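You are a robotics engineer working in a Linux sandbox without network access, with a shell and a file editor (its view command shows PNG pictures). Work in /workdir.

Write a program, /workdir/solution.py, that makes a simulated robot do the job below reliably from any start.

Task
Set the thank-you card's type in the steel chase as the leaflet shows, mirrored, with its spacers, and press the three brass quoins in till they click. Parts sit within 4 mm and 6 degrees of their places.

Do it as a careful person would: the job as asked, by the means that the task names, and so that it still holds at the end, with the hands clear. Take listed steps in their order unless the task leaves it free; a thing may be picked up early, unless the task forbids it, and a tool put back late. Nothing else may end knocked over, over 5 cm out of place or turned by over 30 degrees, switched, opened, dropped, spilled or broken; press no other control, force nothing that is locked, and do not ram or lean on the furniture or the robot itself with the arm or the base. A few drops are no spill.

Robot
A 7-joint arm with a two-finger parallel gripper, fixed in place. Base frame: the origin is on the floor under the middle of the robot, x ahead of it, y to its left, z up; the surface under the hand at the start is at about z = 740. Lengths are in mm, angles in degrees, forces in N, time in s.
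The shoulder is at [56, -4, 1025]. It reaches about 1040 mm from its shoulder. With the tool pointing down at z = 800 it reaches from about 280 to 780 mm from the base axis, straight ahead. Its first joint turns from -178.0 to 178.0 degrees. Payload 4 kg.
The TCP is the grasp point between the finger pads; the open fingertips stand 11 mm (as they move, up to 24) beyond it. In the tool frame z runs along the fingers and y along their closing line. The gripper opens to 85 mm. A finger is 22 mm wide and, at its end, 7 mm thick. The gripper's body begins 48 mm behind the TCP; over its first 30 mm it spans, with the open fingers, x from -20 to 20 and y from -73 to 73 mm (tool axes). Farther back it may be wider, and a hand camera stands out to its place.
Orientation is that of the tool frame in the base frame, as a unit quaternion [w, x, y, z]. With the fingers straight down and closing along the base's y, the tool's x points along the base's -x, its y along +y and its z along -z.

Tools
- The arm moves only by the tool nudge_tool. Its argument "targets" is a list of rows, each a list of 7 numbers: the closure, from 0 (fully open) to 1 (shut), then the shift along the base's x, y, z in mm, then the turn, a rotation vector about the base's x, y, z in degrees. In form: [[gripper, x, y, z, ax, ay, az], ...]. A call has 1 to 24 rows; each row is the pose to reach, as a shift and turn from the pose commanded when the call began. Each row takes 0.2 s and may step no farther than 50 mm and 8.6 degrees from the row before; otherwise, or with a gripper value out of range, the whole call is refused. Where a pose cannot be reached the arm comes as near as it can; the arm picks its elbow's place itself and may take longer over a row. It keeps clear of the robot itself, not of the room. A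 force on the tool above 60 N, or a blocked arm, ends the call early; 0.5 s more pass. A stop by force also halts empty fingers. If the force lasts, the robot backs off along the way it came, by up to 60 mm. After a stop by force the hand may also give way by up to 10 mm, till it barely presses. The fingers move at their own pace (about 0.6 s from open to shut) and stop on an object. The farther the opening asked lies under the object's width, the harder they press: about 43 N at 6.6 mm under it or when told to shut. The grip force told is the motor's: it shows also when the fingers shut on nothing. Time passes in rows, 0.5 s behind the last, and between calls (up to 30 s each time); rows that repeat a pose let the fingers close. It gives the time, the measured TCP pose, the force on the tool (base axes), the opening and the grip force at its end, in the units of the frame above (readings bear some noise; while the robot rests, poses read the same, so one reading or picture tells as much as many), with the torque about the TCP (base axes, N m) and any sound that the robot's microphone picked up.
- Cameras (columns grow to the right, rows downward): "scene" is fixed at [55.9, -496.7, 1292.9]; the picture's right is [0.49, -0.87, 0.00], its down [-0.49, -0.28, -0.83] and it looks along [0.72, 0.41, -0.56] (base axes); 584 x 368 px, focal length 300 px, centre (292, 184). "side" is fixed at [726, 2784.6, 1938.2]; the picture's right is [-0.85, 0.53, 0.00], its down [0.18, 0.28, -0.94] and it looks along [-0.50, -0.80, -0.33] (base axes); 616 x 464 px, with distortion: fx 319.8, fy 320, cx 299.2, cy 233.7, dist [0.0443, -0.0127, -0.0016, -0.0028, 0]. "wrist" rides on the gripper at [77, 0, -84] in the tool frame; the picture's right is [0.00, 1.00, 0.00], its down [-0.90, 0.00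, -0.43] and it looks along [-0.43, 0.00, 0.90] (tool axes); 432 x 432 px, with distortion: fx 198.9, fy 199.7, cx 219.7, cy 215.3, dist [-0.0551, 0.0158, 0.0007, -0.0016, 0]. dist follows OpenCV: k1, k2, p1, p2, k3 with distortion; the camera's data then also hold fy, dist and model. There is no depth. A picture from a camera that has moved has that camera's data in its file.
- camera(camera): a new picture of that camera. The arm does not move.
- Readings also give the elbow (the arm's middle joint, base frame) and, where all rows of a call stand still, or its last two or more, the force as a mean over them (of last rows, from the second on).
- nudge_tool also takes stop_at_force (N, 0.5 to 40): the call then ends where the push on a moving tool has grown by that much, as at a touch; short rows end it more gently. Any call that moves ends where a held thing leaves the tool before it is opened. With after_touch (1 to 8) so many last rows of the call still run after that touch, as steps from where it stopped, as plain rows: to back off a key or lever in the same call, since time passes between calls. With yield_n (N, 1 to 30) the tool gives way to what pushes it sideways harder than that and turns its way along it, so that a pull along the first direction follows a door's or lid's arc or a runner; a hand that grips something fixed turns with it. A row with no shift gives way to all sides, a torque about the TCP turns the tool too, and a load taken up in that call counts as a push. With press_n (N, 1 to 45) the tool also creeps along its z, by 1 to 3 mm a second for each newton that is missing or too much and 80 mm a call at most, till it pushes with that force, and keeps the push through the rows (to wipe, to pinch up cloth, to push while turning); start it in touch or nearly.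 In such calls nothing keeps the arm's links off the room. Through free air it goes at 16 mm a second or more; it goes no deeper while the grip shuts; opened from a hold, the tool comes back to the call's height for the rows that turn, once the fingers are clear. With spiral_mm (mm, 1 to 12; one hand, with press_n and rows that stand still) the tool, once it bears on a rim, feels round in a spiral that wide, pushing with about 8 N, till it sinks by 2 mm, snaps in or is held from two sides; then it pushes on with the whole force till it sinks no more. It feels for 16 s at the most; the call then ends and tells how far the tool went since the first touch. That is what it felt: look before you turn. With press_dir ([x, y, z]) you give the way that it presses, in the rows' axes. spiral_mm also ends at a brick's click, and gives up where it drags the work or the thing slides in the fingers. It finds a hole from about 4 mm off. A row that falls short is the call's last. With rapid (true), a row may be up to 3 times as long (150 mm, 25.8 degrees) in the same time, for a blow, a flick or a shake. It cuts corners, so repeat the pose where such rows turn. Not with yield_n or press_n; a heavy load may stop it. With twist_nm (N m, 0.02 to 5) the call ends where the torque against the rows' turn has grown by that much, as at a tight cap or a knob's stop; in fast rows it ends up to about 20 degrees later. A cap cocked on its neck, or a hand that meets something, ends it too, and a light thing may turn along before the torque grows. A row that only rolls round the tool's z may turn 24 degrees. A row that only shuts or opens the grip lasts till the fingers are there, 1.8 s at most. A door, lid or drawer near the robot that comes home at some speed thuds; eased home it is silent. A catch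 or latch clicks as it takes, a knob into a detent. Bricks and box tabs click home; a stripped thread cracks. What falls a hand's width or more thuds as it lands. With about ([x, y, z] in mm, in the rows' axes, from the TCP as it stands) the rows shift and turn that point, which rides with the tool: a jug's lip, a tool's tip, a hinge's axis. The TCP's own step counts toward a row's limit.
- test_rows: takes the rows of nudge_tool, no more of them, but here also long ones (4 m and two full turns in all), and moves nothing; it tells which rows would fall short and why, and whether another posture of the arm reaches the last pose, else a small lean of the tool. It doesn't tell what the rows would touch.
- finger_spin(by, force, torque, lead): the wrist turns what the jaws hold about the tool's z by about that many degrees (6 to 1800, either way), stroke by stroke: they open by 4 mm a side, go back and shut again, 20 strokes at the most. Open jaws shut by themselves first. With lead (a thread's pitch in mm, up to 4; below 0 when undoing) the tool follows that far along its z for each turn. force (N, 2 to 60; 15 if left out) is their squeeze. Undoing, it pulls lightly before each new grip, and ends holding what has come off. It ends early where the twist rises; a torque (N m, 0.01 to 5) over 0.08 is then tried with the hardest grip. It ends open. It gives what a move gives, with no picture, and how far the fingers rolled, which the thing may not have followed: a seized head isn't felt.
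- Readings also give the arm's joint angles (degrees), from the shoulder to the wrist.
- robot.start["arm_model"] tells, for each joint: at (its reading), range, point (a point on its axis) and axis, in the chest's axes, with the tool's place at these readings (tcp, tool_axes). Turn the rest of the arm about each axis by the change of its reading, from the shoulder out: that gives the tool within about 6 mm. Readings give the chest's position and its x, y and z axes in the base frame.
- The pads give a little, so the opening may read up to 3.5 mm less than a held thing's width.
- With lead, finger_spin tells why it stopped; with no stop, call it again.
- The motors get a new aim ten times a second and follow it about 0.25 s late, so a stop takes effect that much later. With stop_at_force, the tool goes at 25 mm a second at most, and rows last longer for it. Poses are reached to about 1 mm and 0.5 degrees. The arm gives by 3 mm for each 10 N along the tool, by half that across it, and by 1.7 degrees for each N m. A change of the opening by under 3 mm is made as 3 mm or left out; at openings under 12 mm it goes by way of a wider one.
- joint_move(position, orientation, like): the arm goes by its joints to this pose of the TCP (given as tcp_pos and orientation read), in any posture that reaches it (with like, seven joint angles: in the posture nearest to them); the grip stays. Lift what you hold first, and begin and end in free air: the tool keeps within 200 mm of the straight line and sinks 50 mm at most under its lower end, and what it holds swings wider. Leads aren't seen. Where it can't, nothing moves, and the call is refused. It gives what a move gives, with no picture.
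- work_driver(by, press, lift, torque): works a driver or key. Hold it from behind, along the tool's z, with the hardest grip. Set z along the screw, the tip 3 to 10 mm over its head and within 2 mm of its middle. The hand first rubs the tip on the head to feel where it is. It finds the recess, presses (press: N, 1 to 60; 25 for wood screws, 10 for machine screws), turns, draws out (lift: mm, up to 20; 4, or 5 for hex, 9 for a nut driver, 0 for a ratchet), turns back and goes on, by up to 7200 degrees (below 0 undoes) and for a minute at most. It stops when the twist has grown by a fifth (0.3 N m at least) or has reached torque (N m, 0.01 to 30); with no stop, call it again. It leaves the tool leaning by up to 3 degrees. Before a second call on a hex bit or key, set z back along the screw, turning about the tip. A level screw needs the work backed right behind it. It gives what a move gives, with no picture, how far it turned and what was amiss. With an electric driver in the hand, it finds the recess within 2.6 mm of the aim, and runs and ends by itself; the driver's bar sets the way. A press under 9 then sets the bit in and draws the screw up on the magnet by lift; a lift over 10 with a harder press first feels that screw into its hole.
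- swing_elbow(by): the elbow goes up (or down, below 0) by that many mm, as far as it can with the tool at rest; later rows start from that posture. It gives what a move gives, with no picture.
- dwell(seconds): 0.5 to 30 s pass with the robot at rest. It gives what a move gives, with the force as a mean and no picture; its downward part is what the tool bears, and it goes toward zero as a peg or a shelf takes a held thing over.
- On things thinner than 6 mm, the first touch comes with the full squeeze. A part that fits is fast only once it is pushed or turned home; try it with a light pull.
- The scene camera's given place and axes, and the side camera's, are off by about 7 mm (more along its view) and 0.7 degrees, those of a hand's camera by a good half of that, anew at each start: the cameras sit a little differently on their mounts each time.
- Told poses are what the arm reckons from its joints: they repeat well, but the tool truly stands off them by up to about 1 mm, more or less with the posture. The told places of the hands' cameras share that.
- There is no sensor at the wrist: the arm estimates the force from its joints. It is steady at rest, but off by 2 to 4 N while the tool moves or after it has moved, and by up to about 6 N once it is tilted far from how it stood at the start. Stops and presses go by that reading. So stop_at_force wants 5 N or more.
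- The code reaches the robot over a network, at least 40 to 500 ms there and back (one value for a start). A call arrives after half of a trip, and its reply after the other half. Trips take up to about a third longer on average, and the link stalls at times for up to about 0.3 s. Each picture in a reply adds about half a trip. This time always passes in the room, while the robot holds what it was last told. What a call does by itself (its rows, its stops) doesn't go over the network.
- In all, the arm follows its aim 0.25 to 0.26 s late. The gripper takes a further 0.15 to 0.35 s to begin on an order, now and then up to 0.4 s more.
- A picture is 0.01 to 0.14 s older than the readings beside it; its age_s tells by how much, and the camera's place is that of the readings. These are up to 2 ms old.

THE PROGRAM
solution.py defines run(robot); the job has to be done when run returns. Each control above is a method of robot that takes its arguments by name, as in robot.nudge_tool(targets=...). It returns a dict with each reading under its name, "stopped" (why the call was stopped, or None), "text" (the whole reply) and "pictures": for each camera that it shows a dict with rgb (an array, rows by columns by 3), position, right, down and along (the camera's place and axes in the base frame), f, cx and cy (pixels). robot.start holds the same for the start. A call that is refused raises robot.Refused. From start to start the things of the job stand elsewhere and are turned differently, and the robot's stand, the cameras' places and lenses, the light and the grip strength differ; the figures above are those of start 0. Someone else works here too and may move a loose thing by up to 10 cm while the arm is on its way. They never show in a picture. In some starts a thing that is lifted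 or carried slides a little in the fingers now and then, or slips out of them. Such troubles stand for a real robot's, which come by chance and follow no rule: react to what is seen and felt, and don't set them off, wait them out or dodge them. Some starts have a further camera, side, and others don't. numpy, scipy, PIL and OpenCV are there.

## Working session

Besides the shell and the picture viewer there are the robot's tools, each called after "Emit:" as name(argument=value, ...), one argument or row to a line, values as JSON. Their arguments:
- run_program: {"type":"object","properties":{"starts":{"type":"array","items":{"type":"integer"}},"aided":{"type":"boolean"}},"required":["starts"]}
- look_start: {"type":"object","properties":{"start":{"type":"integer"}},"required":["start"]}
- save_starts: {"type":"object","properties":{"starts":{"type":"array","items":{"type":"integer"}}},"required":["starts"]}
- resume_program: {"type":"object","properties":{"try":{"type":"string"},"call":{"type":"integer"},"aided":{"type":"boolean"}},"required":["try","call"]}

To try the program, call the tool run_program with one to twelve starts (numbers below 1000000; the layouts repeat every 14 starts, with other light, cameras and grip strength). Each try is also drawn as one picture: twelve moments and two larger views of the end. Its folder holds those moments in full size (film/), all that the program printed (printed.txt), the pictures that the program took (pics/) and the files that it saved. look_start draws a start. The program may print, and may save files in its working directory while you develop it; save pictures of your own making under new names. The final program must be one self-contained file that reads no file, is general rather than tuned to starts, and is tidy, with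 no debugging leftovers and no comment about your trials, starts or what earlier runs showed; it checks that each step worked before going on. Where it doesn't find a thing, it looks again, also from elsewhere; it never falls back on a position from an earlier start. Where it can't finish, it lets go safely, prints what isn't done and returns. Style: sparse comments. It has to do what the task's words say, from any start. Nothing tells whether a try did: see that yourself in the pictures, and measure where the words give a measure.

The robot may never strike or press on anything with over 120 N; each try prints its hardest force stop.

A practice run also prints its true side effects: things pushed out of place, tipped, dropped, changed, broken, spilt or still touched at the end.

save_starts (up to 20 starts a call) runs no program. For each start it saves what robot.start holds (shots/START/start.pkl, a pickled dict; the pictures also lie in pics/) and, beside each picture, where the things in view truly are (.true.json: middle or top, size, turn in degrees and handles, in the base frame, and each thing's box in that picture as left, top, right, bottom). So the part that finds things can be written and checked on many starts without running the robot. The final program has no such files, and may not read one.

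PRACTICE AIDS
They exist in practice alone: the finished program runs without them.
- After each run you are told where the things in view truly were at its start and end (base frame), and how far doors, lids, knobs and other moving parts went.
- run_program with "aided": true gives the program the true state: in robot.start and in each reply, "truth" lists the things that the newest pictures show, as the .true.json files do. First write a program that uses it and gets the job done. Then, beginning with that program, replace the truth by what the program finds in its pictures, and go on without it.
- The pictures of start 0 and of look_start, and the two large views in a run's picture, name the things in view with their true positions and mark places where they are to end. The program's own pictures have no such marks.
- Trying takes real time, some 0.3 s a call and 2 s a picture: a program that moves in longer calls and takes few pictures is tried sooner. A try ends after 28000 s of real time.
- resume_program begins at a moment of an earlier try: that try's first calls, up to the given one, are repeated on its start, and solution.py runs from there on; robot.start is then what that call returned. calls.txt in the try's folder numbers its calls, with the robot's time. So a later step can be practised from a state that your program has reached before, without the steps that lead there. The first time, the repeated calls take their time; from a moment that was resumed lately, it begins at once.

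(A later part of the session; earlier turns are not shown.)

```bash
cd /workdir && cat src/g_job.py
```

```text
# ---------------------------------------------------------------- the job

SQUEEZE = 7.0
FINGER_GAP = 9.5
ACROSS = np.array([1.0, 0.0, 0.0])   # along the lines of type, from the first wall towards the side quoin


class Job(Scout):
    def __init__(self, robot):
        super().__init__(robot)
        self.pushes = 0
        self.locked = set()   # the slots whose quoins have clicked

    # ------------------------------------------------------------ fetching

    def sight(self, slot):
        """Brings the hand before a part for the slot, and plans the grasp from a picture taken there."""
        arm, bench, chosen = self.arm, self.bench, None
        for _ in range(7):
            parts = [chosen] if chosen else self.find(slot.kind)
            parts = [p for p in parts if bench.to_chase(p.at) < 0 or p.askew] or parts
            grasps = [g for p in parts if (g := self.plan.best_grasp(p, slot))]
            if not grasps:
                self.rake(parts[0])
                chosen = None
                continue
            grasp = min(grasps, key=lambda g: g.cost + apart(g.part.at, arm.aim[:3, 3]) / 100)
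            log_grasp(self, grasp)  #dev
            before, old = grasp.pose @ frame(-75 * UP), grasp.part
            arm.opening = grasp.opening
            if chosen and np.linalg.norm(before[:3, 3] - arm.aim[:3, 3]) < 12 and angle_between(before, arm.aim) < 8:
                return grasp
            self.travel(before)
            if old.askew:
                return grasp
            view = self.look()
            bench.doubt(old)
            bench.replace(None, refit(view, old))
            bench.take_stock(view, in_chase=bench.to_chase(old.at) < 0)
            chosen = next((p for p in bench.loose if p.kind is slot.kind and p.distance < 260 and apart(p.at, old.at) < 25), None)
            if not chosen:
                self.examined = []
                self.search(slot.kind, old.at)
        raise Setback(f"there is no hold on the {slot.kind.name}")

    def pick(self, slot):
        """Takes a part for the slot. Tells whether the hold is fit for setting it."""
        arm, bench, kind = self.arm, self.bench, slot.kind
        grasp = self.sight(slot)
        above = max(grasp.part.top + 4, bench.table + 27) - arm.lowest_tip(grasp.pose, grasp.width)
        arm.go(shifted(grasp.pose, above * UP))
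        bench.replace(grasp.part, None)
        arm.lost = closed = grasp.closed
        arm.go(grasp.pose, step=4, stop_at_force=7)
        if arm.pose[2, 3] > grasp.pose[2, 3] + 2.2:
            raise Setback("a finger came down on something")
        arm.grip(grasp.width - SQUEEZE)
        log("closed", grasp.width, arm.width)  #dev
        if abs(arm.width - grasp.width) > 3.5:
            raise Setback(f"the fingers missed the {kind.name}")
        if kind in (NARROW_DARK, NARROW_PALE) and grasp.width > 16 and abs(arm.width - kind.size[2]) < 0.8:
            arm.lost = None
            bench.replace(None, on_its_side(closed))
            raise Setback(f"the {kind.name} lies on its side")
        fit = grasp.exact
        if fit:
            view = self.look()
            seen = Part(kind, fit_flat(view, kind, closed.pose, outline=False))
            evidence = mark_likeness(view, kind, seen.pose) if kind.family == "type" else outline_support(view, kind, seen.pose)[1]
            log("gripped", apply(inverse(closed.pose), seen.pose[:3, 3])[:2], yaw_of(inverse(closed.pose) @ seen.pose), evidence)  #dev
            fit = evidence > 0.45 and apart(seen.at, closed.at) < 4 and angle_between(seen.pose, closed.pose) < 3.5
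            closed = seen if fit else closed
        arm.held, arm.lost = closed.moved(inverse(arm.pose)), None
        arm.go(shifted(arm.aim, (bench.table + CARRY - closed.corners[:, 2].min()) * UP), step=15)
        return fit

    def release(self, spare, lying):
        arm = self.arm
        arm.held = None
        self.bench.replace(None, lying)
        arm.grip(arm.width + spare)
        arm.go(arm.aim @ frame(-32 * UP), step=10)

    def lay_aside(self, slot):
        arm, bench = self.arm, self.bench
        tool = self.plan.free_spot(slot)
        self.travel(shifted(tool, CARRY * UP))
        arm.go(shifted(tool, 14 * UP))
        arm.move(shifted(tool, -1.5 * UP), step=4, stop_at_force=6)
        part = arm.held.moved(arm.pose)
        log("laid", part.at, part.tilt)  #dev
        if part.tilt < 8:
            self.release(6, Part(part.kind, flat(*part.at[:2], bench.table, yaw_of(part.pose)), 0.8, 300))
        else:
            arm.lost = part
            self.release(6, None)

    def rake(self, part):
        """Draws a part that no grasp reaches nearer, with the fingertips behind it."""
        arm = self.arm
        pose = self.plan.rake(part)
        log("rake", part.kind.name, part.at)  #dev
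        forward = along(yaw_of(pose))
        arm.opening = 14
        self.travel(shifted(pose, CARRY * UP))
        self.bench.doubt(part)
        arm.go(pose, step=5, stop_at_force=9)
        arm.move(shifted(pose, -110 * forward), step=5, stop_at_force=12)
        arm.go(shifted(arm.aim, 5 * forward), shifted(arm.aim, CARRY * UP), step=15)
        self.seek(part.moved(frame(-40 * forward)))

    # ------------------------------------------------------------ setting

    def tool_for(self, pose):
        """The tool's pose that brings the held part to a pose in the chase, as far as the fingertips clear the rim."""
        tool = self.bench.chase @ pose @ inverse(self.arm.held.pose)
        return shifted(tool, max(0, self.bench.table + RIM + 1.2 - self.arm.lowest_tip(tool)) * UP)

    def lower(self, *poses):
        """A part that has slid down in the fingers meets the floor early; one that stops higher is on something."""
        arm = self.arm
        if arm.move(*[self.tool_for(p) for p in poses], step=3, stop_at_force=9):
            foot = arm.held.moved(arm.pose).corners[:, 2].min() - self.bench.table
            log("lower stopped", foot, arm.force)  #dev
            if foot > RIM - 2 or arm.held.kind.family != "type":
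                raise Setback(f"the {arm.held.kind.name} came down on something")
            arm.held = arm.held.moved(frame((foot - FLOOR) * UP))

    def insert(self, slot):
        arm, kind = self.arm, slot.kind
        seats = self.plan.seats(slot, inverse(arm.held.pose))
        if not seats:
            raise Setback(f"the {kind.name} is held the wrong way round")
        seat = seats[0]
        gap = FINGER_GAP if slot.beside_type else {"type": 3, "spacer": 4, "quoin": -0.2}[kind.family]
        lengthwise = ACROSS * (slot.yaw == 0 and kind is not QUOIN)
        entry = shifted(seat, gap * slot.outward + 3 * lengthwise)
        self.travel(self.tool_for(shifted(entry, (CARRY - FLOOR) * UP + 3 * lengthwise + 3 * slot.outward * (kind.family == "type"))))
        self.follow_chase(self.look())
        if kind.stuff == "dark wood":
            self.tip_in(slot, entry)
        else:
            arm.go(self.tool_for(shifted(entry, 25 * UP)))
            self.lower(*self.shimmy(entry) if kind is QUOIN else (), shifted(entry, 0.5 * UP))
        log_tool(self, seat)  #dev
        rest = entry if kind is QUOIN else shifted(seat, gap * slot.outward * slot.beside_type + 0.5 * UP)
        inward = -1.2 * (lengthwise + slot.outward * (not slot.beside_type))
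        if kind is not QUOIN and inward.any():
            arm.go(self.tool_for(shifted(rest, inward)), step=2)
            log_tool(self, seat)  #dev
            arm.go(self.tool_for(shifted(rest, inward / 6)))
        self.pushes, arm.clicked = 0, False
        self.release(4.5 if kind.family == "spacer" else 6, Part(kind, self.bench.chase @ flat(*rest[:2, 3], FLOOR, yaw_of(rest)), 0.8))

    def shimmy(self, entry):
        return [entry @ frame((side, 0, RIM - FLOOR + height)) for side, height in ((0, 3), (1.1, 0.3), (-1.1, -0.7), (1.1, -1.7))]

    def tip_in(self, slot, entry):
        """A dark spacer is nearly as long as the chase: one end goes in first and finds the wall."""
        end = np.array([entry[0, 3], slot.y + slot.kind.size[0] / 2, FLOOR])

        def tipped(forward, height, angle):
            return frame(end + [0, forward, height], turn("x", -angle)) @ frame(-end) @ entry

        self.arm.go(self.tool_for(tipped(-3, 22, 3)))
        self.lower(tipped(-3, 11.5, 3))
        self.arm.go(self.tool_for(tipped(1.6, 11.5, 3)), step=2)
        self.lower(tipped(1.3, 11.5, 0), tipped(0.3, 9, 0), entry)

    # ------------------------------------------------------------ checking and locking

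    def within(self, slot, part, inward, outward, twist):
        """Whether a part rests in the chase no farther from its place than this, towards the walls and the quoins."""
        shift, turned_by = slot.error(self.bench.local(part.pose))
        gaps = [shift @ slot.outward, shift[0] if slot.yaw == 0 else shift[1] * (slot.kind is QUOIN)]
        return (part.kind is slot.kind and not part.askew and abs(turned_by) < twist
                and -inward < min(gaps) and max(gaps) < outward and np.linalg.norm(shift) < 20)

    def near_its_place(self, slot):
        limits = (3.3, 3.3, 4.5) if slot.kind is QUOIN or self.pushes > 3 else (3.3, 15, 12 if slot.kind.marks else 5)
        return next((p for p in self.bench.loose if self.within(slot, p, *limits)), None)

    def measure(self, view, slot, part):
        """A part at or near its place as this view shows it, or None. Neighbours hide most of its outline."""
        kind = slot.kind
        outward, across = (self.bench.chase[:3, :3] @ way for way in (slot.outward, ACROSS))
        for b, a in product((0, 5, 10) if slot.yaw == 0 else (0,), (0, 4, -4, 8)):
            pose = fit_flat(view, kind, shifted(part.pose, a * outward + b * across), outline=False)
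            if kind.family == "spacer":
                score = min(wood_share(view, kind, pose, any_wood=True), edge_support(view, kind, pose, outward),
                            0.3 + edge_support(view, kind, pose, across))
            else:
                score = outline_support(view, kind, pose)[1] + 0.1 if kind is QUOIN else mark_likeness(view, kind, pose)
            log("   measure", kind.name, a, b, *slot.error(self.bench.local(pose)), score)  #dev
            if score > 0.7:
                return Part(kind, pose, 0.8)
        return None

    def inspect(self, slot, part):
        arm, views = self.arm, []
        pose = hand_at(part.at, hand(yaw_of(arm.aim)), [10, 0, 120])
        while len(views) < 3 and pose is not None:
            self.travel(pose)
            views.append(self.look())
            self.follow_chase(views[-1])
            if seen := self.measure(views[-1], slot, part):
                self.bench.replace(part, seen)
                return seen
            pose = self.plan.vantage(part.at, views)
        self.bench.replace(part, None)
        arm.lost = part
        raise Setback(f"the {slot.kind.name} is not where it was put")

    def push_home(self, slot, part):
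        """Pushes a part against its neighbours if it needs that, and tells whether it did."""
        if self.within(slot, part, 3.3, *((3.3, 4.5) if self.pushes > 1 or slot.kind is QUOIN else (2.0, 3.0))):
            return False
        if self.near_its_place(slot) is not part:
            raise Setback(f"the {slot.kind.name} is off its place")
        self.pushes += 1
        length, width, _ = slot.kind.size
        shift, twist = slot.error(self.bench.local(part.pose))
        slant = abs(np.sin(np.radians(twist)))
        home = np.array([slot.x, slot.y, RIM + (1.5 if slot.kind.marks else -3.5)])
        if slot.yaw == 0 and shift[0] > 2:
            self.hook(home + [length / 2, shift[1], 0], ACROSS, shift[0] + slant * width / 2)
        if shift @ slot.outward > 2 or abs(twist) > 3:
            spots = [(slot.x, SIDE_NOTCH)] if slot.yaw else [(x, slot.y) for x in ([slot.x] if slot.kind.marks else FOOT_NOTCHES)]
            for x, y in spots:
                gap = shift @ slot.outward + slant * (apart(home, np.array([x, y])) + 11)
                self.hook(np.array([x, y, home[2]]) + width / 2 * slot.outward, slot.outward, gap)
        self.bench.replace(part, Part(slot.kind, self.bench.chase @ slot.pose, 0.8))
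        return True

    def hook(self, face, outward, gap):
        """Draws a part in with one fingertip till its side is at face. The hand leans so that the other clears the type."""
        arm, chase = self.arm, self.bench.chase
        heading = yaw_of(chase) + np.degrees(np.arctan2(outward[1], outward[0])) + 90
        side = 1 if abs(wrap(heading - arm.polar(chase[:3, 3])[1])) < 90 else -1
        rotation = hand(heading + 90 - 90 * side, lean=10 * side)
        space = np.array([RIGHT + NOTCH_DEPTH, BOTTOM - NOTCH_DEPTH, 0]) @ outward - face @ outward
        start = min(gap + 2.5, (gap + space - 7.3) / 2)

        def tip_at(away, height=0.0):
            return hand_at(apply(chase, face + away * outward + height * UP), rotation, [0, side * OPEN / 2, fingertip(OPEN)])

        arm.opening = OPEN
        self.travel(tip_at(start, 30))
        arm.go(tip_at(start, 9))
        arm.go(tip_at(start), step=2, stop_at_force=9)
        arm.go(tip_at(-4.5), tip_at(-4.5), step=3)
        log("pushed", (apply(self.bench.local(arm.pose), [0, side * OPEN / 2, fingertip(OPEN)]) - face) @ outward, arm.force)  #dev
        arm.go(tip_at(2), tip_at(2, 15), step=5)

    def secure(self, slot, part):
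        """Feels whether a close-fitting part lies on the floor, and presses a quoin till it clicks."""
        arm, bench, kind = self.arm, self.bench, slot.kind
        if kind.stuff != "dark wood" and kind is not QUOIN or slot in self.locked:
            return
        top = slot.pose[:3, 3] + kind.height * UP + 5 * slot.outward * (kind is not QUOIN)
        top = apply(bench.chase, top)
        rise = self.touch(top, arm.handy(yaw_of(bench.chase) + slot.yaw, top), above=18)
        touched = arm.aim
        if kind is QUOIN and rise < 5:
            for depth in (9, 12, 15, 18):
                arm.go(*[shifted(touched, -depth * UP)] * 3, step=2.5)
                log("press", depth, arm.pose[2, 3] - touched[2, 3], arm.force, arm.clicked)  #dev
                if arm.clicked or arm.force[2] > 42:
                    break
        arm.go(touched, shifted(touched, 20 * UP), step=10)
        if kind is QUOIN and arm.clicked:
            self.locked.add(slot)
        elif kind is QUOIN or rise > 3.5:
            bench.replace(part, Part(kind, shifted(part.pose, rise * UP), askew=True))
            raise Setback(f"the {kind.name} did not go in")

    def sits(self, view, slot):
        if slot.kind.family == "spacer":
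            return wood_share(view, slot.kind, self.bench.chase @ slot.pose, any_wood=True) > 0.6
        part = self.measure(view, slot, self.bench.placed[slot])
        return part is not None and self.within(slot, part, 3.6, 3.6, 5.5)

    def check_form(self):
        """Looks over all that is set; what seems amiss counts as loose again."""
        bench, views = self.bench, []
        doubtful = [slot for slot in bench.placed if slot not in self.locked]
        self.arm.opening = 14
        while doubtful and len(views) < 4 and (pose := self.plan.vantage(bench.chase[:3, 3], views)) is not None:
            self.travel(pose)
            views.append(self.look())
            self.follow_chase(views[-1])
            doubtful = [slot for slot in doubtful if not self.sits(views[-1], slot)]
        log("form checked", len(views), [s.kind.name for s in doubtful] or "")  #dev
        for slot in doubtful:
            bench.replace(None, bench.placed.pop(slot))

    # ------------------------------------------------------------ the whole

    def back_off(self):
        arm = self.arm
        with suppress(Setback, arm.robot.Refused):
            if not arm.held and arm.width > arm.opening + 2:
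                arm.grip(arm.width + 8)
            arm.move(shifted(arm.aim, np.clip(self.bench.table + 60 - arm.lowest_tip(arm.aim), 0, 45) * UP), step=10)
            if arm.strained:
                self.go_home()

    def attempt(self, step, times, *arguments):
        """Repeats a step till it tells that it is done, backing off after each setback."""
        trouble = "it would not come right"
        for _ in range(times):
            try:
                if step(*arguments) is not False:
                    return
            except (Setback, self.arm.robot.Refused) as setback:
                log("SETBACK", self.arm.state["time"], setback)  #dev
                print("setback", self.arm.state["time"], str(setback)[:90])  #dev
                trouble = setback
                self.back_off()
        raise Unfinished(trouble)

    def advance(self, slot):
        """Takes the next step towards filling a slot. Tells whether it is filled."""
        arm, bench = self.arm, self.bench
        if arm.held:
            self.lay_aside(slot)
        if arm.lost:
            lost, arm.lost = arm.lost, None
            self.seek(lost)
        part = self.near_its_place(slot)
        if part is None:
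            if self.pick(slot):
                self.insert(slot)
            return False
        part = self.inspect(slot, part)
        if self.push_home(slot, part):
            return False
        self.secure(slot, part)
        bench.replace(part, None)
        bench.placed[slot] = part
        return True

    def left_to_do(self):
        return [slot for slot in FORM if slot not in self.bench.placed]

    def work(self):
        if not restore(self):  #dev
          self.attempt(self.go_home, 2)
          self.attempt(self.take_bearings, 3)
          topple(self)  #dev
        for _ in range(len(FORM) + 8):
            if not self.left_to_do():
                return
            slot, self.pushes = self.left_to_do()[0], 0
            checkpoint(self)  #dev
            log("=====", slot.kind.name, self.arm.state["time"])  #dev
            self.attempt(self.advance, 20, slot)
            if not self.left_to_do() or slot.kind is not QUOIN and self.left_to_do()[0].kind is QUOIN:
                self.attempt(self.check_form, 3)
        raise Unfinished("parts keep seeming out of place")

    def withdraw(self):
        arm = self.arm
        if arm.held:
            with suppress(Unfinished):
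                self.attempt(lambda: arm.held and self.lay_aside(self.left_to_do()[0]), 3)
        self.back_off()
        with suppress(Setback, arm.robot.Refused):
            self.travel(frame(arm.spot(390, 0, self.bench.table + 220), hand(0, 10)))


def run(robot):
    job = Job(robot)
    try:
        job.work()
    except Unfinished as reason:
        print(f"Stopped: {reason}.")
        log("UNFINISHED", reason)  #dev
    finally:
        job.withdraw()
        names = [slot.kind.name for slot in job.left_to_do()]
        print(f"Not set: {', '.join(names)}." if names else "The form is set and its three quoins have clicked.")
        log("END", names or "all set", job.arm.state["time"])  #dev
```

```bash
cd /workdir && cat src/f_look.py src/d_bench.py src/c_arm.py
```

```text
# ---------------------------------------------------------------- looking round

SURVEY = ((410, 12, (0, 30, 60)), (590, 22, (52,)), (640, 35, (30,)), (590, 22, (4,)), (730, 35, (-14, -40)),
          (590, 22, (-52, -26)), (410, 12, (-60, -30)))   # the camera's radius and tilt, and its bearings


class Scout:
    """Moves the hand over the table and keeps the bench's picture of it up to date."""

    def __init__(self, robot):
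        self.arm, self.bench = Arm(robot), Bench()
        self.plan = Planner(self.arm, self.bench)
        self.mount = np.zeros(6)
        self.surveys = 0
        self.examined = []

    def look(self):
        view = View(self.arm.picture(), self.arm.width, self.mount)
        if self.arm.held:
            view.hide(self.arm.held.moved(self.arm.pose))
        return view

    def travel(self, goal):
        arm, bench = self.arm, self.bench
        points = np.vstack([hand_shape(round(arm.opening)), *([arm.held.corners] if arm.held else [])])
        lowest = min((points @ pose[2, :3]).min() for pose in (arm.aim, goal))
        arm.travel(goal, bench.table + (CARRY if arm.held else 60) - lowest, lambda pose: bench.passing_cost(pose, arm.held))

    def go_home(self):
        self.arm.unwind(frame(self.arm.spot(390, 0, self.bench.table + 260), hand(0, 10)))

    def view_from(self, point, height, heading, tilt):
        pose = hand_at([point[0], point[1], self.bench.table + height], hand(heading, tilt), CAMERA_AT)
        while self.arm.stretch(pose) > WRIST_REACH[1]:
            pose = shifted(pose, -10 * along(self.arm.polar(point)[1]))
        self.travel(pose)
        return self.look()

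    def survey(self):
        self.arm.opening = 14
        offset = (0, 9, -9)[self.surveys % 3]
        self.surveys += 1
        return [self.view_from(self.arm.spot(radius, bearing + offset, 0), 300, bearing + offset, tilt)
                for radius, tilt, bearings in SURVEY for bearing in bearings]

    def chase_views(self, chase, stands):
        bearing = self.arm.polar(chase[:3, 3])[1]
        return [self.view_from(chase[:3, 3], height, bearing + roll, tilt) for roll, tilt, height in stands]

    def touch(self, point, heading, opening=0, above=14):
        """How far above a point the fingertips meet something. They stay in touch."""
        arm = self.arm
        arm.opening = opening
        pose = hand_at(point, hand(heading), fingertip(opening) * UP)
        self.travel(shifted(pose, (above + 8) * UP))
        arm.go(shifted(pose, above * UP))
        if not arm.move(shifted(pose, -9 * UP), step=1.2, stop_at_force=6):
            raise Setback("the fingertips met nothing")
        log("touch", arm.pose[2, 3] - pose[2, 3], arm.force)  #dev
        return arm.pose[2, 3] - pose[2, 3]

    def take_bearings(self):
        """Finds the chase, the camera's true place, the table's height and the loose parts."""
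        arm, bench = self.arm, self.bench
        survey = self.survey()
        rough = search_chase(survey, bench.table)
        if rough is None:
            raise Setback("the chase is not in sight")
        views = self.chase_views(rough, ((-110, 10, 230), (-40, 0, 180), (20, 20, 260), (110, 5, 200)))
        chase, mount, share = max((calibrate(views, rough @ flat(0, 0, 0, a), self.mount) for a in (0, 180)),
                                  key=lambda result: result[2])
        log("chase", chase[:3, 3], yaw_of(chase), mount, share)  #dev
        if share < 0.85:
            raise Setback("the chase does not match")
        rise = self.touch(apply(chase, FLOOR * UP), arm.polar(chase[:3, 3])[1], 14, 8)
        arm.go(shifted(arm.aim, 30 * UP))
        if abs(rise) > 5:
            raise Setback("the chase's floor is not where it seemed")
        bench.table = chase[2, 3] + rise
        views += [v for v in survey if v.sees(apply(chase, CHASE_OUTLINE[:, :3])).mean() > 0.3]
        bench.chase, self.mount, _ = calibrate(views, chase, mount, bench.table, (3, 2, 1.5))
        log("chase", bench.chase[:3, 3], yaw_of(bench.chase), self.mount, bench.table)  #dev
        self.take_stock_of([View(v.picture, 14, self.mount) for v in survey])

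    def take_stock_of(self, survey):
        bench = self.bench
        bench.mat = Mat(survey, bench.table)
        bench.mat.discount([Part(CHASE, bench.chase)])
        bench.loose, bench.spots, self.examined = [], [], []
        for view in survey:
            bench.take_stock(view, in_chase=self.surveys > 1)
        log_stock(self)  #dev

    def follow_chase(self, view):
        """Corrects the chase's pose. Where a view does not bear it out, it is sought from higher up."""
        bench, was = self.bench, self.arm.aim
        chase, share = fit_chase(view, bench.chase, bench.placed)
        log("   follow", bench.local(chase)[:2, 3], yaw_of(bench.local(chase)), share)  #dev
        if share > 0.6:
            return bench.move_chase(chase)
        views = self.chase_views(bench.chase, ((-30, 10, 230), (30, 10, 230)))
        starts = [bench.chase]
        if (rough := search_chase(views, bench.table)) is not None:
            starts += [rough, rough @ flat(0, 0, 0, 180)]
        fits = [fit_chase(v, start, bench.placed, (9, 6, 3, 2, 1.5), 0.2) for v in views for start in starts]
        chase, share = max(fits, key=lambda result: result[1] - 0.2 * (abs(yaw_of(bench.local(result[0]))) > 90))
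        log("chase again", bench.local(chase)[:2, 3], yaw_of(bench.local(chase)), share)  #dev
        if share < 0.7:
            raise Setback("the chase is not in sight")
        moved = apart(chase[:3, 3], bench.chase[:3, 3]) > 3 or angle_between(chase, bench.chase) > 2
        bench.move_chase(chase)
        if moved:
            raise Setback("the chase has moved")
        self.travel(was)

    def examine(self, spot):
        """Looks at a spot from up to three sides, till it is explained."""
        bench, views = self.bench, []
        self.examined.append(spot)
        while len(views) < 3 and (pose := self.plan.vantage(spot, views)) is not None:
            self.arm.opening = 14
            self.travel(pose)
            views.append(self.look())
            bench.take_stock(views[-1], in_chase=bench.to_chase(spot) < 150)
            log_stock(self, spot)  #dev
            near = [s for s in bench.spots if apart(s, spot) < 30]
            if not near:
                self.examined.pop()
                return
            spot = near[-1]
        self.examined.append(spot)
        kinds = [kind for kind in dict.fromkeys(slot.kind for slot in FORM) if bench.missing(kind) > 0]
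        part = kinds and locate(views, spot, kinds, [*bench.loose, *bench.placed.values()], bench.levels)
        if part and -4 < part.corners[:, 2].min() - bench.table < 32:
            log("located", part.kind.name, part.at, part.pose[:3, 2], "low", part.corners[:, 2].min() - bench.table)  #dev
            bench.replace(None, part)
            bench.tidy_spots()

    def search(self, kind, near=None):
        """Examines the spots, the likeliest first, while a part of this kind is unaccounted for."""
        bench = self.bench

        def unlikeliness(spot):
            to_tall = bench.mat.read(bench.mat.to_tall, spot)
            return 100 - min(to_tall, 100) if near is None else apart(spot, near) + 150 * (to_tall < 5)

        for _ in range(5):
            spots = [s for s in bench.spots if unlikeliness(s) < 260 and all(apart(s, e) > 35 for e in self.examined)]
            if bench.missing(kind) <= 0 or not spots:
                return
            self.examine(min(spots, key=unlikeliness))

    def seek(self, part):
        """Looks for a part that has left the place where it was last known."""
        self.bench.doubt(part)
        self.examined = []
        self.search(part.kind, part.at)

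    def find(self, kind):
        """The loose parts of a kind; with none to be found, it looks all round again."""
        while True:
            self.search(kind)
            if parts := [p for p in self.bench.loose if p.kind is kind]:
                return parts
            if self.surveys > 3:
                raise Unfinished(f"the {kind.name} cannot be found")
            self.take_stock_of(self.survey())
# ---------------------------------------------------------------- what is known of the table

TABLE = 740.0


class Bench:
    def __init__(self):
        self.table = TABLE
        self.chase = self.mat = None
        self.loose = []     # parts on the mat, or in the chase but not in their places
        self.placed = {}    # slot: part
        self.spots = []     # blobs that no known part explains

    def local(self, pose):
        return inverse(self.chase) @ pose

    def to_chase(self, points):
        return gap_to_box(apply(inverse(self.chase), points), OUTER)

    def in_pocket(self, points):
        return depth_in_pocket(apply(inverse(self.chase), points))

    def levels(self, point):
        """The heights on which a part may lie near a point."""
        return self.table + np.array([0, FLOOR, RIM, FLOOR + 23] if self.to_chase(point) < 20 else [0])

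    def missing(self, kind):
        known = [*self.loose, *self.placed.values()]
        return sum(s.kind is kind for s in FORM) - sum(p.kind is kind for p in known)

    def move_chase(self, pose):
        """Whatever lies in the chase goes with it."""
        by = pose @ inverse(self.chase)
        if np.abs(apply(by, self.chase[:3, 3]) - self.chase[:3, 3]).max() > 2 or abs(yaw_of(by)) > 1:
            self.loose = [p.moved(by) if self.to_chase(p.at) < 0 else p for p in self.loose]
            self.mat.discount([Part(CHASE, pose)])
        self.placed = {slot: p.moved(by) for slot, p in self.placed.items()}
        self.chase = pose

    def replace(self, old, new):
        self.loose = [p for p in self.loose if p is not old] + ([new] if new else [])

    def doubt(self, part):
        """The part may no longer be where it was."""
        self.replace(part, None)
        self.spots.append(np.array([*part.at[:2], self.table + 15]))

    def tidy_spots(self):
        self.spots = [s for s in self.spots if all(p.gap_to(s) > 14 for p in self.loose)]

    def take_stock(self, view, in_chase=False):
        """Brings the loose parts and the spots up to date."""
        self.mat.add(view)
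        found, spots = find_parts(view, self.table, lambda p: self.mat.holds(p) & (self.to_chase(p) > 6), self.loose)
        if in_chase:
            cover = view.cover(self.placed.values())
            inner = find_parts(view, self.table + FLOOR, lambda p: (self.to_chase(p) < 12) & view.sees(p, cover),
                               self.loose, on_mat=False)
            inner = [p for p in inner[0] if self.in_pocket(p.corners).min() > -2.5], inner[1]
            found, spots = found + inner[0], spots + inner[1]

        def gone(point):
            pixels = view.project(point + grid([-4, 0, 4], [-4, 0, 4], [0]))
            bare = view.read("warm", pixels) < 0.05 if self.to_chase(point) < 0 else is_mat(view, pixels)
            return np.linalg.norm(point - view.eye) < 400 and (view.read("clear", pixels) > 0).all() and bare.all()

        def merit(part):
            return part.score - part.distance / 2000

        self.loose = [p for p in self.loose if not (gone(p.at) and gone(p.at + 0.3 * (p.corners[0] - p.at)))]
        for part in found:
            rivals = [p for p in self.loose if p.gap_to(part.at) < 5 or part.gap_to(p.at) < 5]
            if part.distance < 260 or all(merit(p) < merit(part) for p in rivals):
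                self.loose = [p for p in self.loose if p not in rivals] + [part]
                twins = [p for p in self.loose if p.kind is part.kind and p is not part]
                if self.missing(part.kind) < 0 and twins and part.distance < 300:
                    self.doubt(max(twins, key=lambda p: p.distance))
        self.spots = [s for s in self.spots if not gone(s) and all(apart(s, new) > 15 for new in spots)] + spots
        self.tidy_spots()
        self.mat.discount(found)

    def to_tall(self, points):
        return self.mat.read(self.mat.to_tall, points[points[:, 2] < self.table + 280]).min(initial=100)

    def room(self, points, but=None):
        """The least horizontal gap between points and whatever stands as high as they do."""
        z, to_chase = points[:, 2], self.to_chase(points)
        if (z < self.table + 1 + FLOOR * (to_chase < 0)).any():
            return -np.inf
        gaps = [self.to_tall(points)]
        low = z < self.table + 60
        if not low.any():
            return gaps[0]
        points, z, to_chase = points[low], z[low], to_chase[low]
        gaps.append(np.maximum(to_chase, self.in_pocket(points))[z < self.table + RIM + 1].min(initial=100))
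        middle = points.mean(0)
        for part in (*self.loose, *self.placed.values()):
            if part is not but and apart(part.at, middle) < 260:
                gaps.append(part.gap_to(points[z < part.top + 1]).min(initial=100))
        for spot in self.spots:
            if but is None or but.gap_to(spot) > 30:
                gaps.append(np.linalg.norm(points[z < self.table + 25, :2] - spot[:2], axis=1).min(initial=120) - 20)
        return min(gaps)

    def passing_cost(self, pose, held):
        """Routes keep away from the tall things, and carry a part over bare mat rather than over others."""
        if self.mat is None:
            return max(0.0, np.hypot(*pose[:2, 3]) - 680) / 20
        cost = max(0.0, 30 - self.to_tall(apply(pose, hand_shape(OPEN)))) / 2
        if held:
            corners = held.moved(pose).corners
            points = np.array([corners[:4].mean(0), corners.mean(0), corners[4:].mean(0)])
            cost += 1.5 * (self.to_chase(points).min() < 15) + 3 * (self.mat.read(self.mat.inside, points).min() < 30)
            cost += 6 * any(p.gap_to(points).min() < 25 for p in self.placed.values())
            cost += 1.5 * any(p.gap_to(points).min() < 25 for p in self.loose)
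        return cost
# ---------------------------------------------------------------- the arm

OPEN = 85.0
WRIST_LENGTH, WRIST_REACH = 309.5, (275.0, 720.0)
ROLL_LIMIT = 160.0


class Setback(Exception):
    """A step went wrong and may be tried again."""


class Unfinished(Exception):
    """The job cannot be finished."""


def hand(heading, tilt=0.0, lean=0.0):
    """The camera's side faces heading; tilt points the fingers that way, lean across it."""
    return turn("z", heading) @ turn("y", -tilt) @ turn("x", lean) @ np.diag([1.0, -1.0, -1.0])


def hand_at(point, rotation, tool_point):
    """The tool's pose that brings one of its points to a place."""
    return frame(point - rotation @ np.asarray(tool_point, float), rotation)


def angle_between(a, b):
    return np.degrees(Rotation.from_matrix(a[:3, :3] @ b[:3, :3].T).magnitude())


def between(a, b, share):
    swing = Rotation.from_matrix(b[:3, :3] @ a[:3, :3].T).as_rotvec()
    return frame(a[:3, 3] + share * (b[:3, 3] - a[:3, 3]), Rotation.from_rotvec(share * swing).as_matrix() @ a[:3, :3])


@lru_cache(None)
def hand_shape(opening):
    """Points on the hand's surface, in the tool frame."""
    y, z = opening / 2, fingertip(opening)
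    fingers = [grid([-11, 0, 11], [-y - thick, -y, y, y + thick], [z - back])
               for thick, back in ((6.5, 0), (12.5, 6.5), (12.5, 18), (12.5, 30))]
    links = grid([-19, 19], [-y - 30, 0, y + 30], [-25, -48, -78])
    knuckles = grid([-19, 19], np.array([-1, 1]) * (63 + 0.12 * opening), [-55, -78])
    body = [np.array([46 * along(a) - back * UP for a in range(0, 360, 30)]) for back in (78, 120, 180, 260)]
    camera = grid([55, 78, 100], [-25, 0, 25], [-110, -78])
    return np.vstack([*fingers, links, knuckles, *body, camera])


class Arm:
    def __init__(self, robot):
        self.robot = robot
        self.shoulder = np.array(robot.start["chest position"]) + [60, 0, 0]
        self.note(robot.start)
        self.aim, self.opening = self.pose, OPEN
        self.held = None   # a Part in the tool frame
        self.lost = None   # a Part that is no longer where it was last known
        self.clicked = self.strained = False

    def note(self, state):
        w, *xyz = state["orientation"]
        self.state, self.pose = state, frame(state["tcp_pos"], Rotation.from_quat([*xyz, w]).as_matrix())

    @property
    def width(self):
        return max(0.0, self.state["width"])

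    @property
    def force(self):
        return np.array(self.state["wrist_force"])

    def lowest_tip(self, pose, opening=None):
        opening = self.width if opening is None else opening
        return apply(pose, grid([-11, 11], [-opening / 2 - 6, opening / 2 + 6], [fingertip(opening)]))[:, 2].min()

    def polar(self, point):
        x, y = point[:2] - self.shoulder[:2]
        return np.hypot(x, y), np.degrees(np.arctan2(y, x))

    def spot(self, radius, bearing, z):
        return np.array([*self.shoulder[:2], z]) + radius * along(bearing)

    def roll(self, pose):
        return wrap(yaw_of(pose) - self.polar(pose[:3, 3])[1])

    def handy(self, heading, point):
        """Of a heading and its opposite, the one that the wrist turns to more easily at a point."""
        rolls = [wrap(h - self.polar(point)[1]) for h in (heading, heading + 180)]
        return heading + 180 * np.argmin([abs(r - self.roll(self.aim)) + 360 * (abs(r) > 150) for r in rolls])

    def stretch(self, pose):
        return np.linalg.norm(apply(pose, -WRIST_LENGTH * UP) - self.shoulder)

    def reaches(self, pose):
        return (WRIST_REACH[0] < self.stretch(pose) < WRIST_REACH[1] and self.polar(pose[:3, 3])[0] > 240
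                and abs(self.roll(pose)) < ROLL_LIMIT)

    def picture(self):
        time.sleep(0.4)   # a picture is older than its readings, so the arm has to be at rest
        picture = self.robot.camera(camera="wrist")["pictures"]["wrist"]
        axes = Rotation.from_matrix([picture["right"], picture["down"], picture["along"]]).as_matrix()
        self.pose = hand_at(np.array(picture["position"]), axes.T @ CAMERA_AXES, CAMERA_AT)
        log("   . pic", self.pose[:3, 3] - self.aim[:3, 3], Rotation.from_matrix(self.pose[:3, :3] @ self.aim[:3, :3].T).as_rotvec(degrees=True))  #dev
        self.aim = between(self.aim, self.pose, 0.35)   # rows are relative, so the reckoned aim may drift
        return picture

    def unwind(self, pose):
        """Goes to a pose in free air by the joints, into the posture with the elbow above the arm."""
        x, y, z, w = Rotation.from_matrix(pose[:3, :3]).as_quat().tolist()
        like = [self.polar(pose[:3, 3])[1], 20, 0, 90, 0, 70, self.roll(pose)]
        self.note(self.robot.joint_move(position=pose[:3, 3].tolist(), orientation=[w, x, y, z],
                                        like=[float(a) for a in like]))
        self.aim, self.strained = self.pose, False
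        log("unwind", self.state["tcp_pos"], self.state["joint angles"], self.state["stopped"])  #dev

    def keep_elbow_up(self):
        if abs(self.state["joint angles"][2]) > (60 if self.held else 40):
            log("   . elbow", self.state["joint angles"], self.state["tcp_pos"])  #dev
            with suppress(self.robot.Refused):
                self.note(self.robot.swing_elbow(by=200))
            log("   . elbow", self.state["joint angles"], self.state["tcp_pos"])  #dev

    def run(self, poses, **options):
        """One row for each pose. Tells why the arm stopped early, if it did."""
        for first in range(0, len(poses), 24):
            chunk = poses[first:first + 24]
            rows = [[1 - self.opening / OPEN, *(p[:3, 3] - self.aim[:3, 3]),
                     *Rotation.from_matrix(p[:3, :3] @ self.aim[:3, :3].T).as_rotvec(degrees=True)] for p in chunk]
            rows = tamper(self, rows, options)  #dev
            self.note(self.robot.nudge_tool(targets=np.array(rows).tolist(), **options))
            log_move(self, chunk[-1], len(rows), options)  #dev
            self.strained |= "out of reach" in self.state["text"]
            stopped = self.state["stopped"] or self.strained and "it fell short"
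            self.clicked |= any(sound in self.state["text"] for sound in ("snap", "click"))
            self.aim = self.pose if stopped else chunk[-1]
            stopped = tampered(self, chunk, stopped)  #dev
            if self.held and (self.width < self.opening + 2 or "left the tool" in (stopped or "")):
                self.lost, self.held = self.held.moved(self.pose), None
                raise Setback(f"the {self.lost.kind.name} slipped out")
            if stopped:
                return stopped
        return None

    def line(self, start, goal, step):
        count = 1 + int(max(np.linalg.norm(goal[:3, 3] - start[:3, 3]) / step, angle_between(goal, start) / min(8, step / 2)))
        return [between(start, goal, k / count) for k in range(1, count + 1)]

    def move(self, *goals, step=20.0, **options):
        return self.run([p for a, b in zip((self.aim, *goals), goals) for p in self.line(a, b, step)], **options)

    def go(self, *goals, **options):
        """A move that should meet nothing."""
        if stopped := self.move(*goals, **options):
            raise Setback(f"the arm stopped: {stopped}")

    def grip(self, opening):
        self.opening = float(np.clip(opening, 0, OPEN))
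        self.run([self.aim])

    def swing(self, start, goal, bow, shares):
        """Poses on a bowed arc round the shoulder, along which the last joint never passes its stop."""
        ends = np.array([[*self.polar(p[:3, 3]), p[2, 3], self.roll(p)] for p in (start, goal)])
        attitudes = [frame(rotation=turn("z", -yaw_of(p)) @ p[:3, :3]) for p in (start, goal)]
        poses = []
        for share in shares:
            radius, bearing, z, roll = ends[0] + share * (ends[1] - ends[0])
            radius += 4 * bow * share * (1 - share)
            poses.append(flat(*self.spot(radius, bearing, z), bearing + roll) @ between(*attitudes, share))
        return poses

    def travel(self, goal, height, cost_of):
        """Goes to a far pose on the cheapest arc that is no lower than height."""
        self.keep_elbow_up()
        start, end = (shifted(p, max(0, height - p[2, 3]) * UP) for p in (self.aim, goal))
        step, sweep = (25, 6) if self.held else (42, 7.5)
        shares, span = np.linspace(0, 1, 17), apart(start[:3, 3], end[:3, 3])
        routes = []
        for bow in (b for b in (0, -40, 40, -90, 90, -160, 160, -240) if abs(b) <= span):
            poses = self.swing(start, end, bow, shares)
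            rows = np.cumsum([0] + [max(np.linalg.norm(b[:3, 3] - a[:3, 3]) / step, angle_between(a, b) / sweep, 1e-6)
                                    for a, b in zip(poses, poses[1:])])
            cost = rows[-1] * (1 + np.mean([cost_of(p) + 30 * (not self.reaches(p)) for p in poses[1:-1]]))
            routes.append((cost, bow, rows))
        _, bow, rows = min(routes, key=lambda route: route[0])
        poses = self.swing(start, end, bow, np.interp(np.linspace(0, rows[-1], 2 + int(rows[-1]))[1:], rows, shares))
        rise = self.line(self.aim, start, step) if start[2, 3] > self.aim[2, 3] + 0.5 else []
        fall = self.line(end, goal, 20) if end[2, 3] > goal[2, 3] + 0.5 else []
        if stopped := self.run(rise + poses + fall):
            raise Setback(f"the arm stopped: {stopped}")
        if np.linalg.norm(self.pose[:3, 3] - goal[:3, 3]) > 8 or angle_between(self.pose, goal) > 4:
            self.strained = True
            raise Setback("the arm fell short")
```

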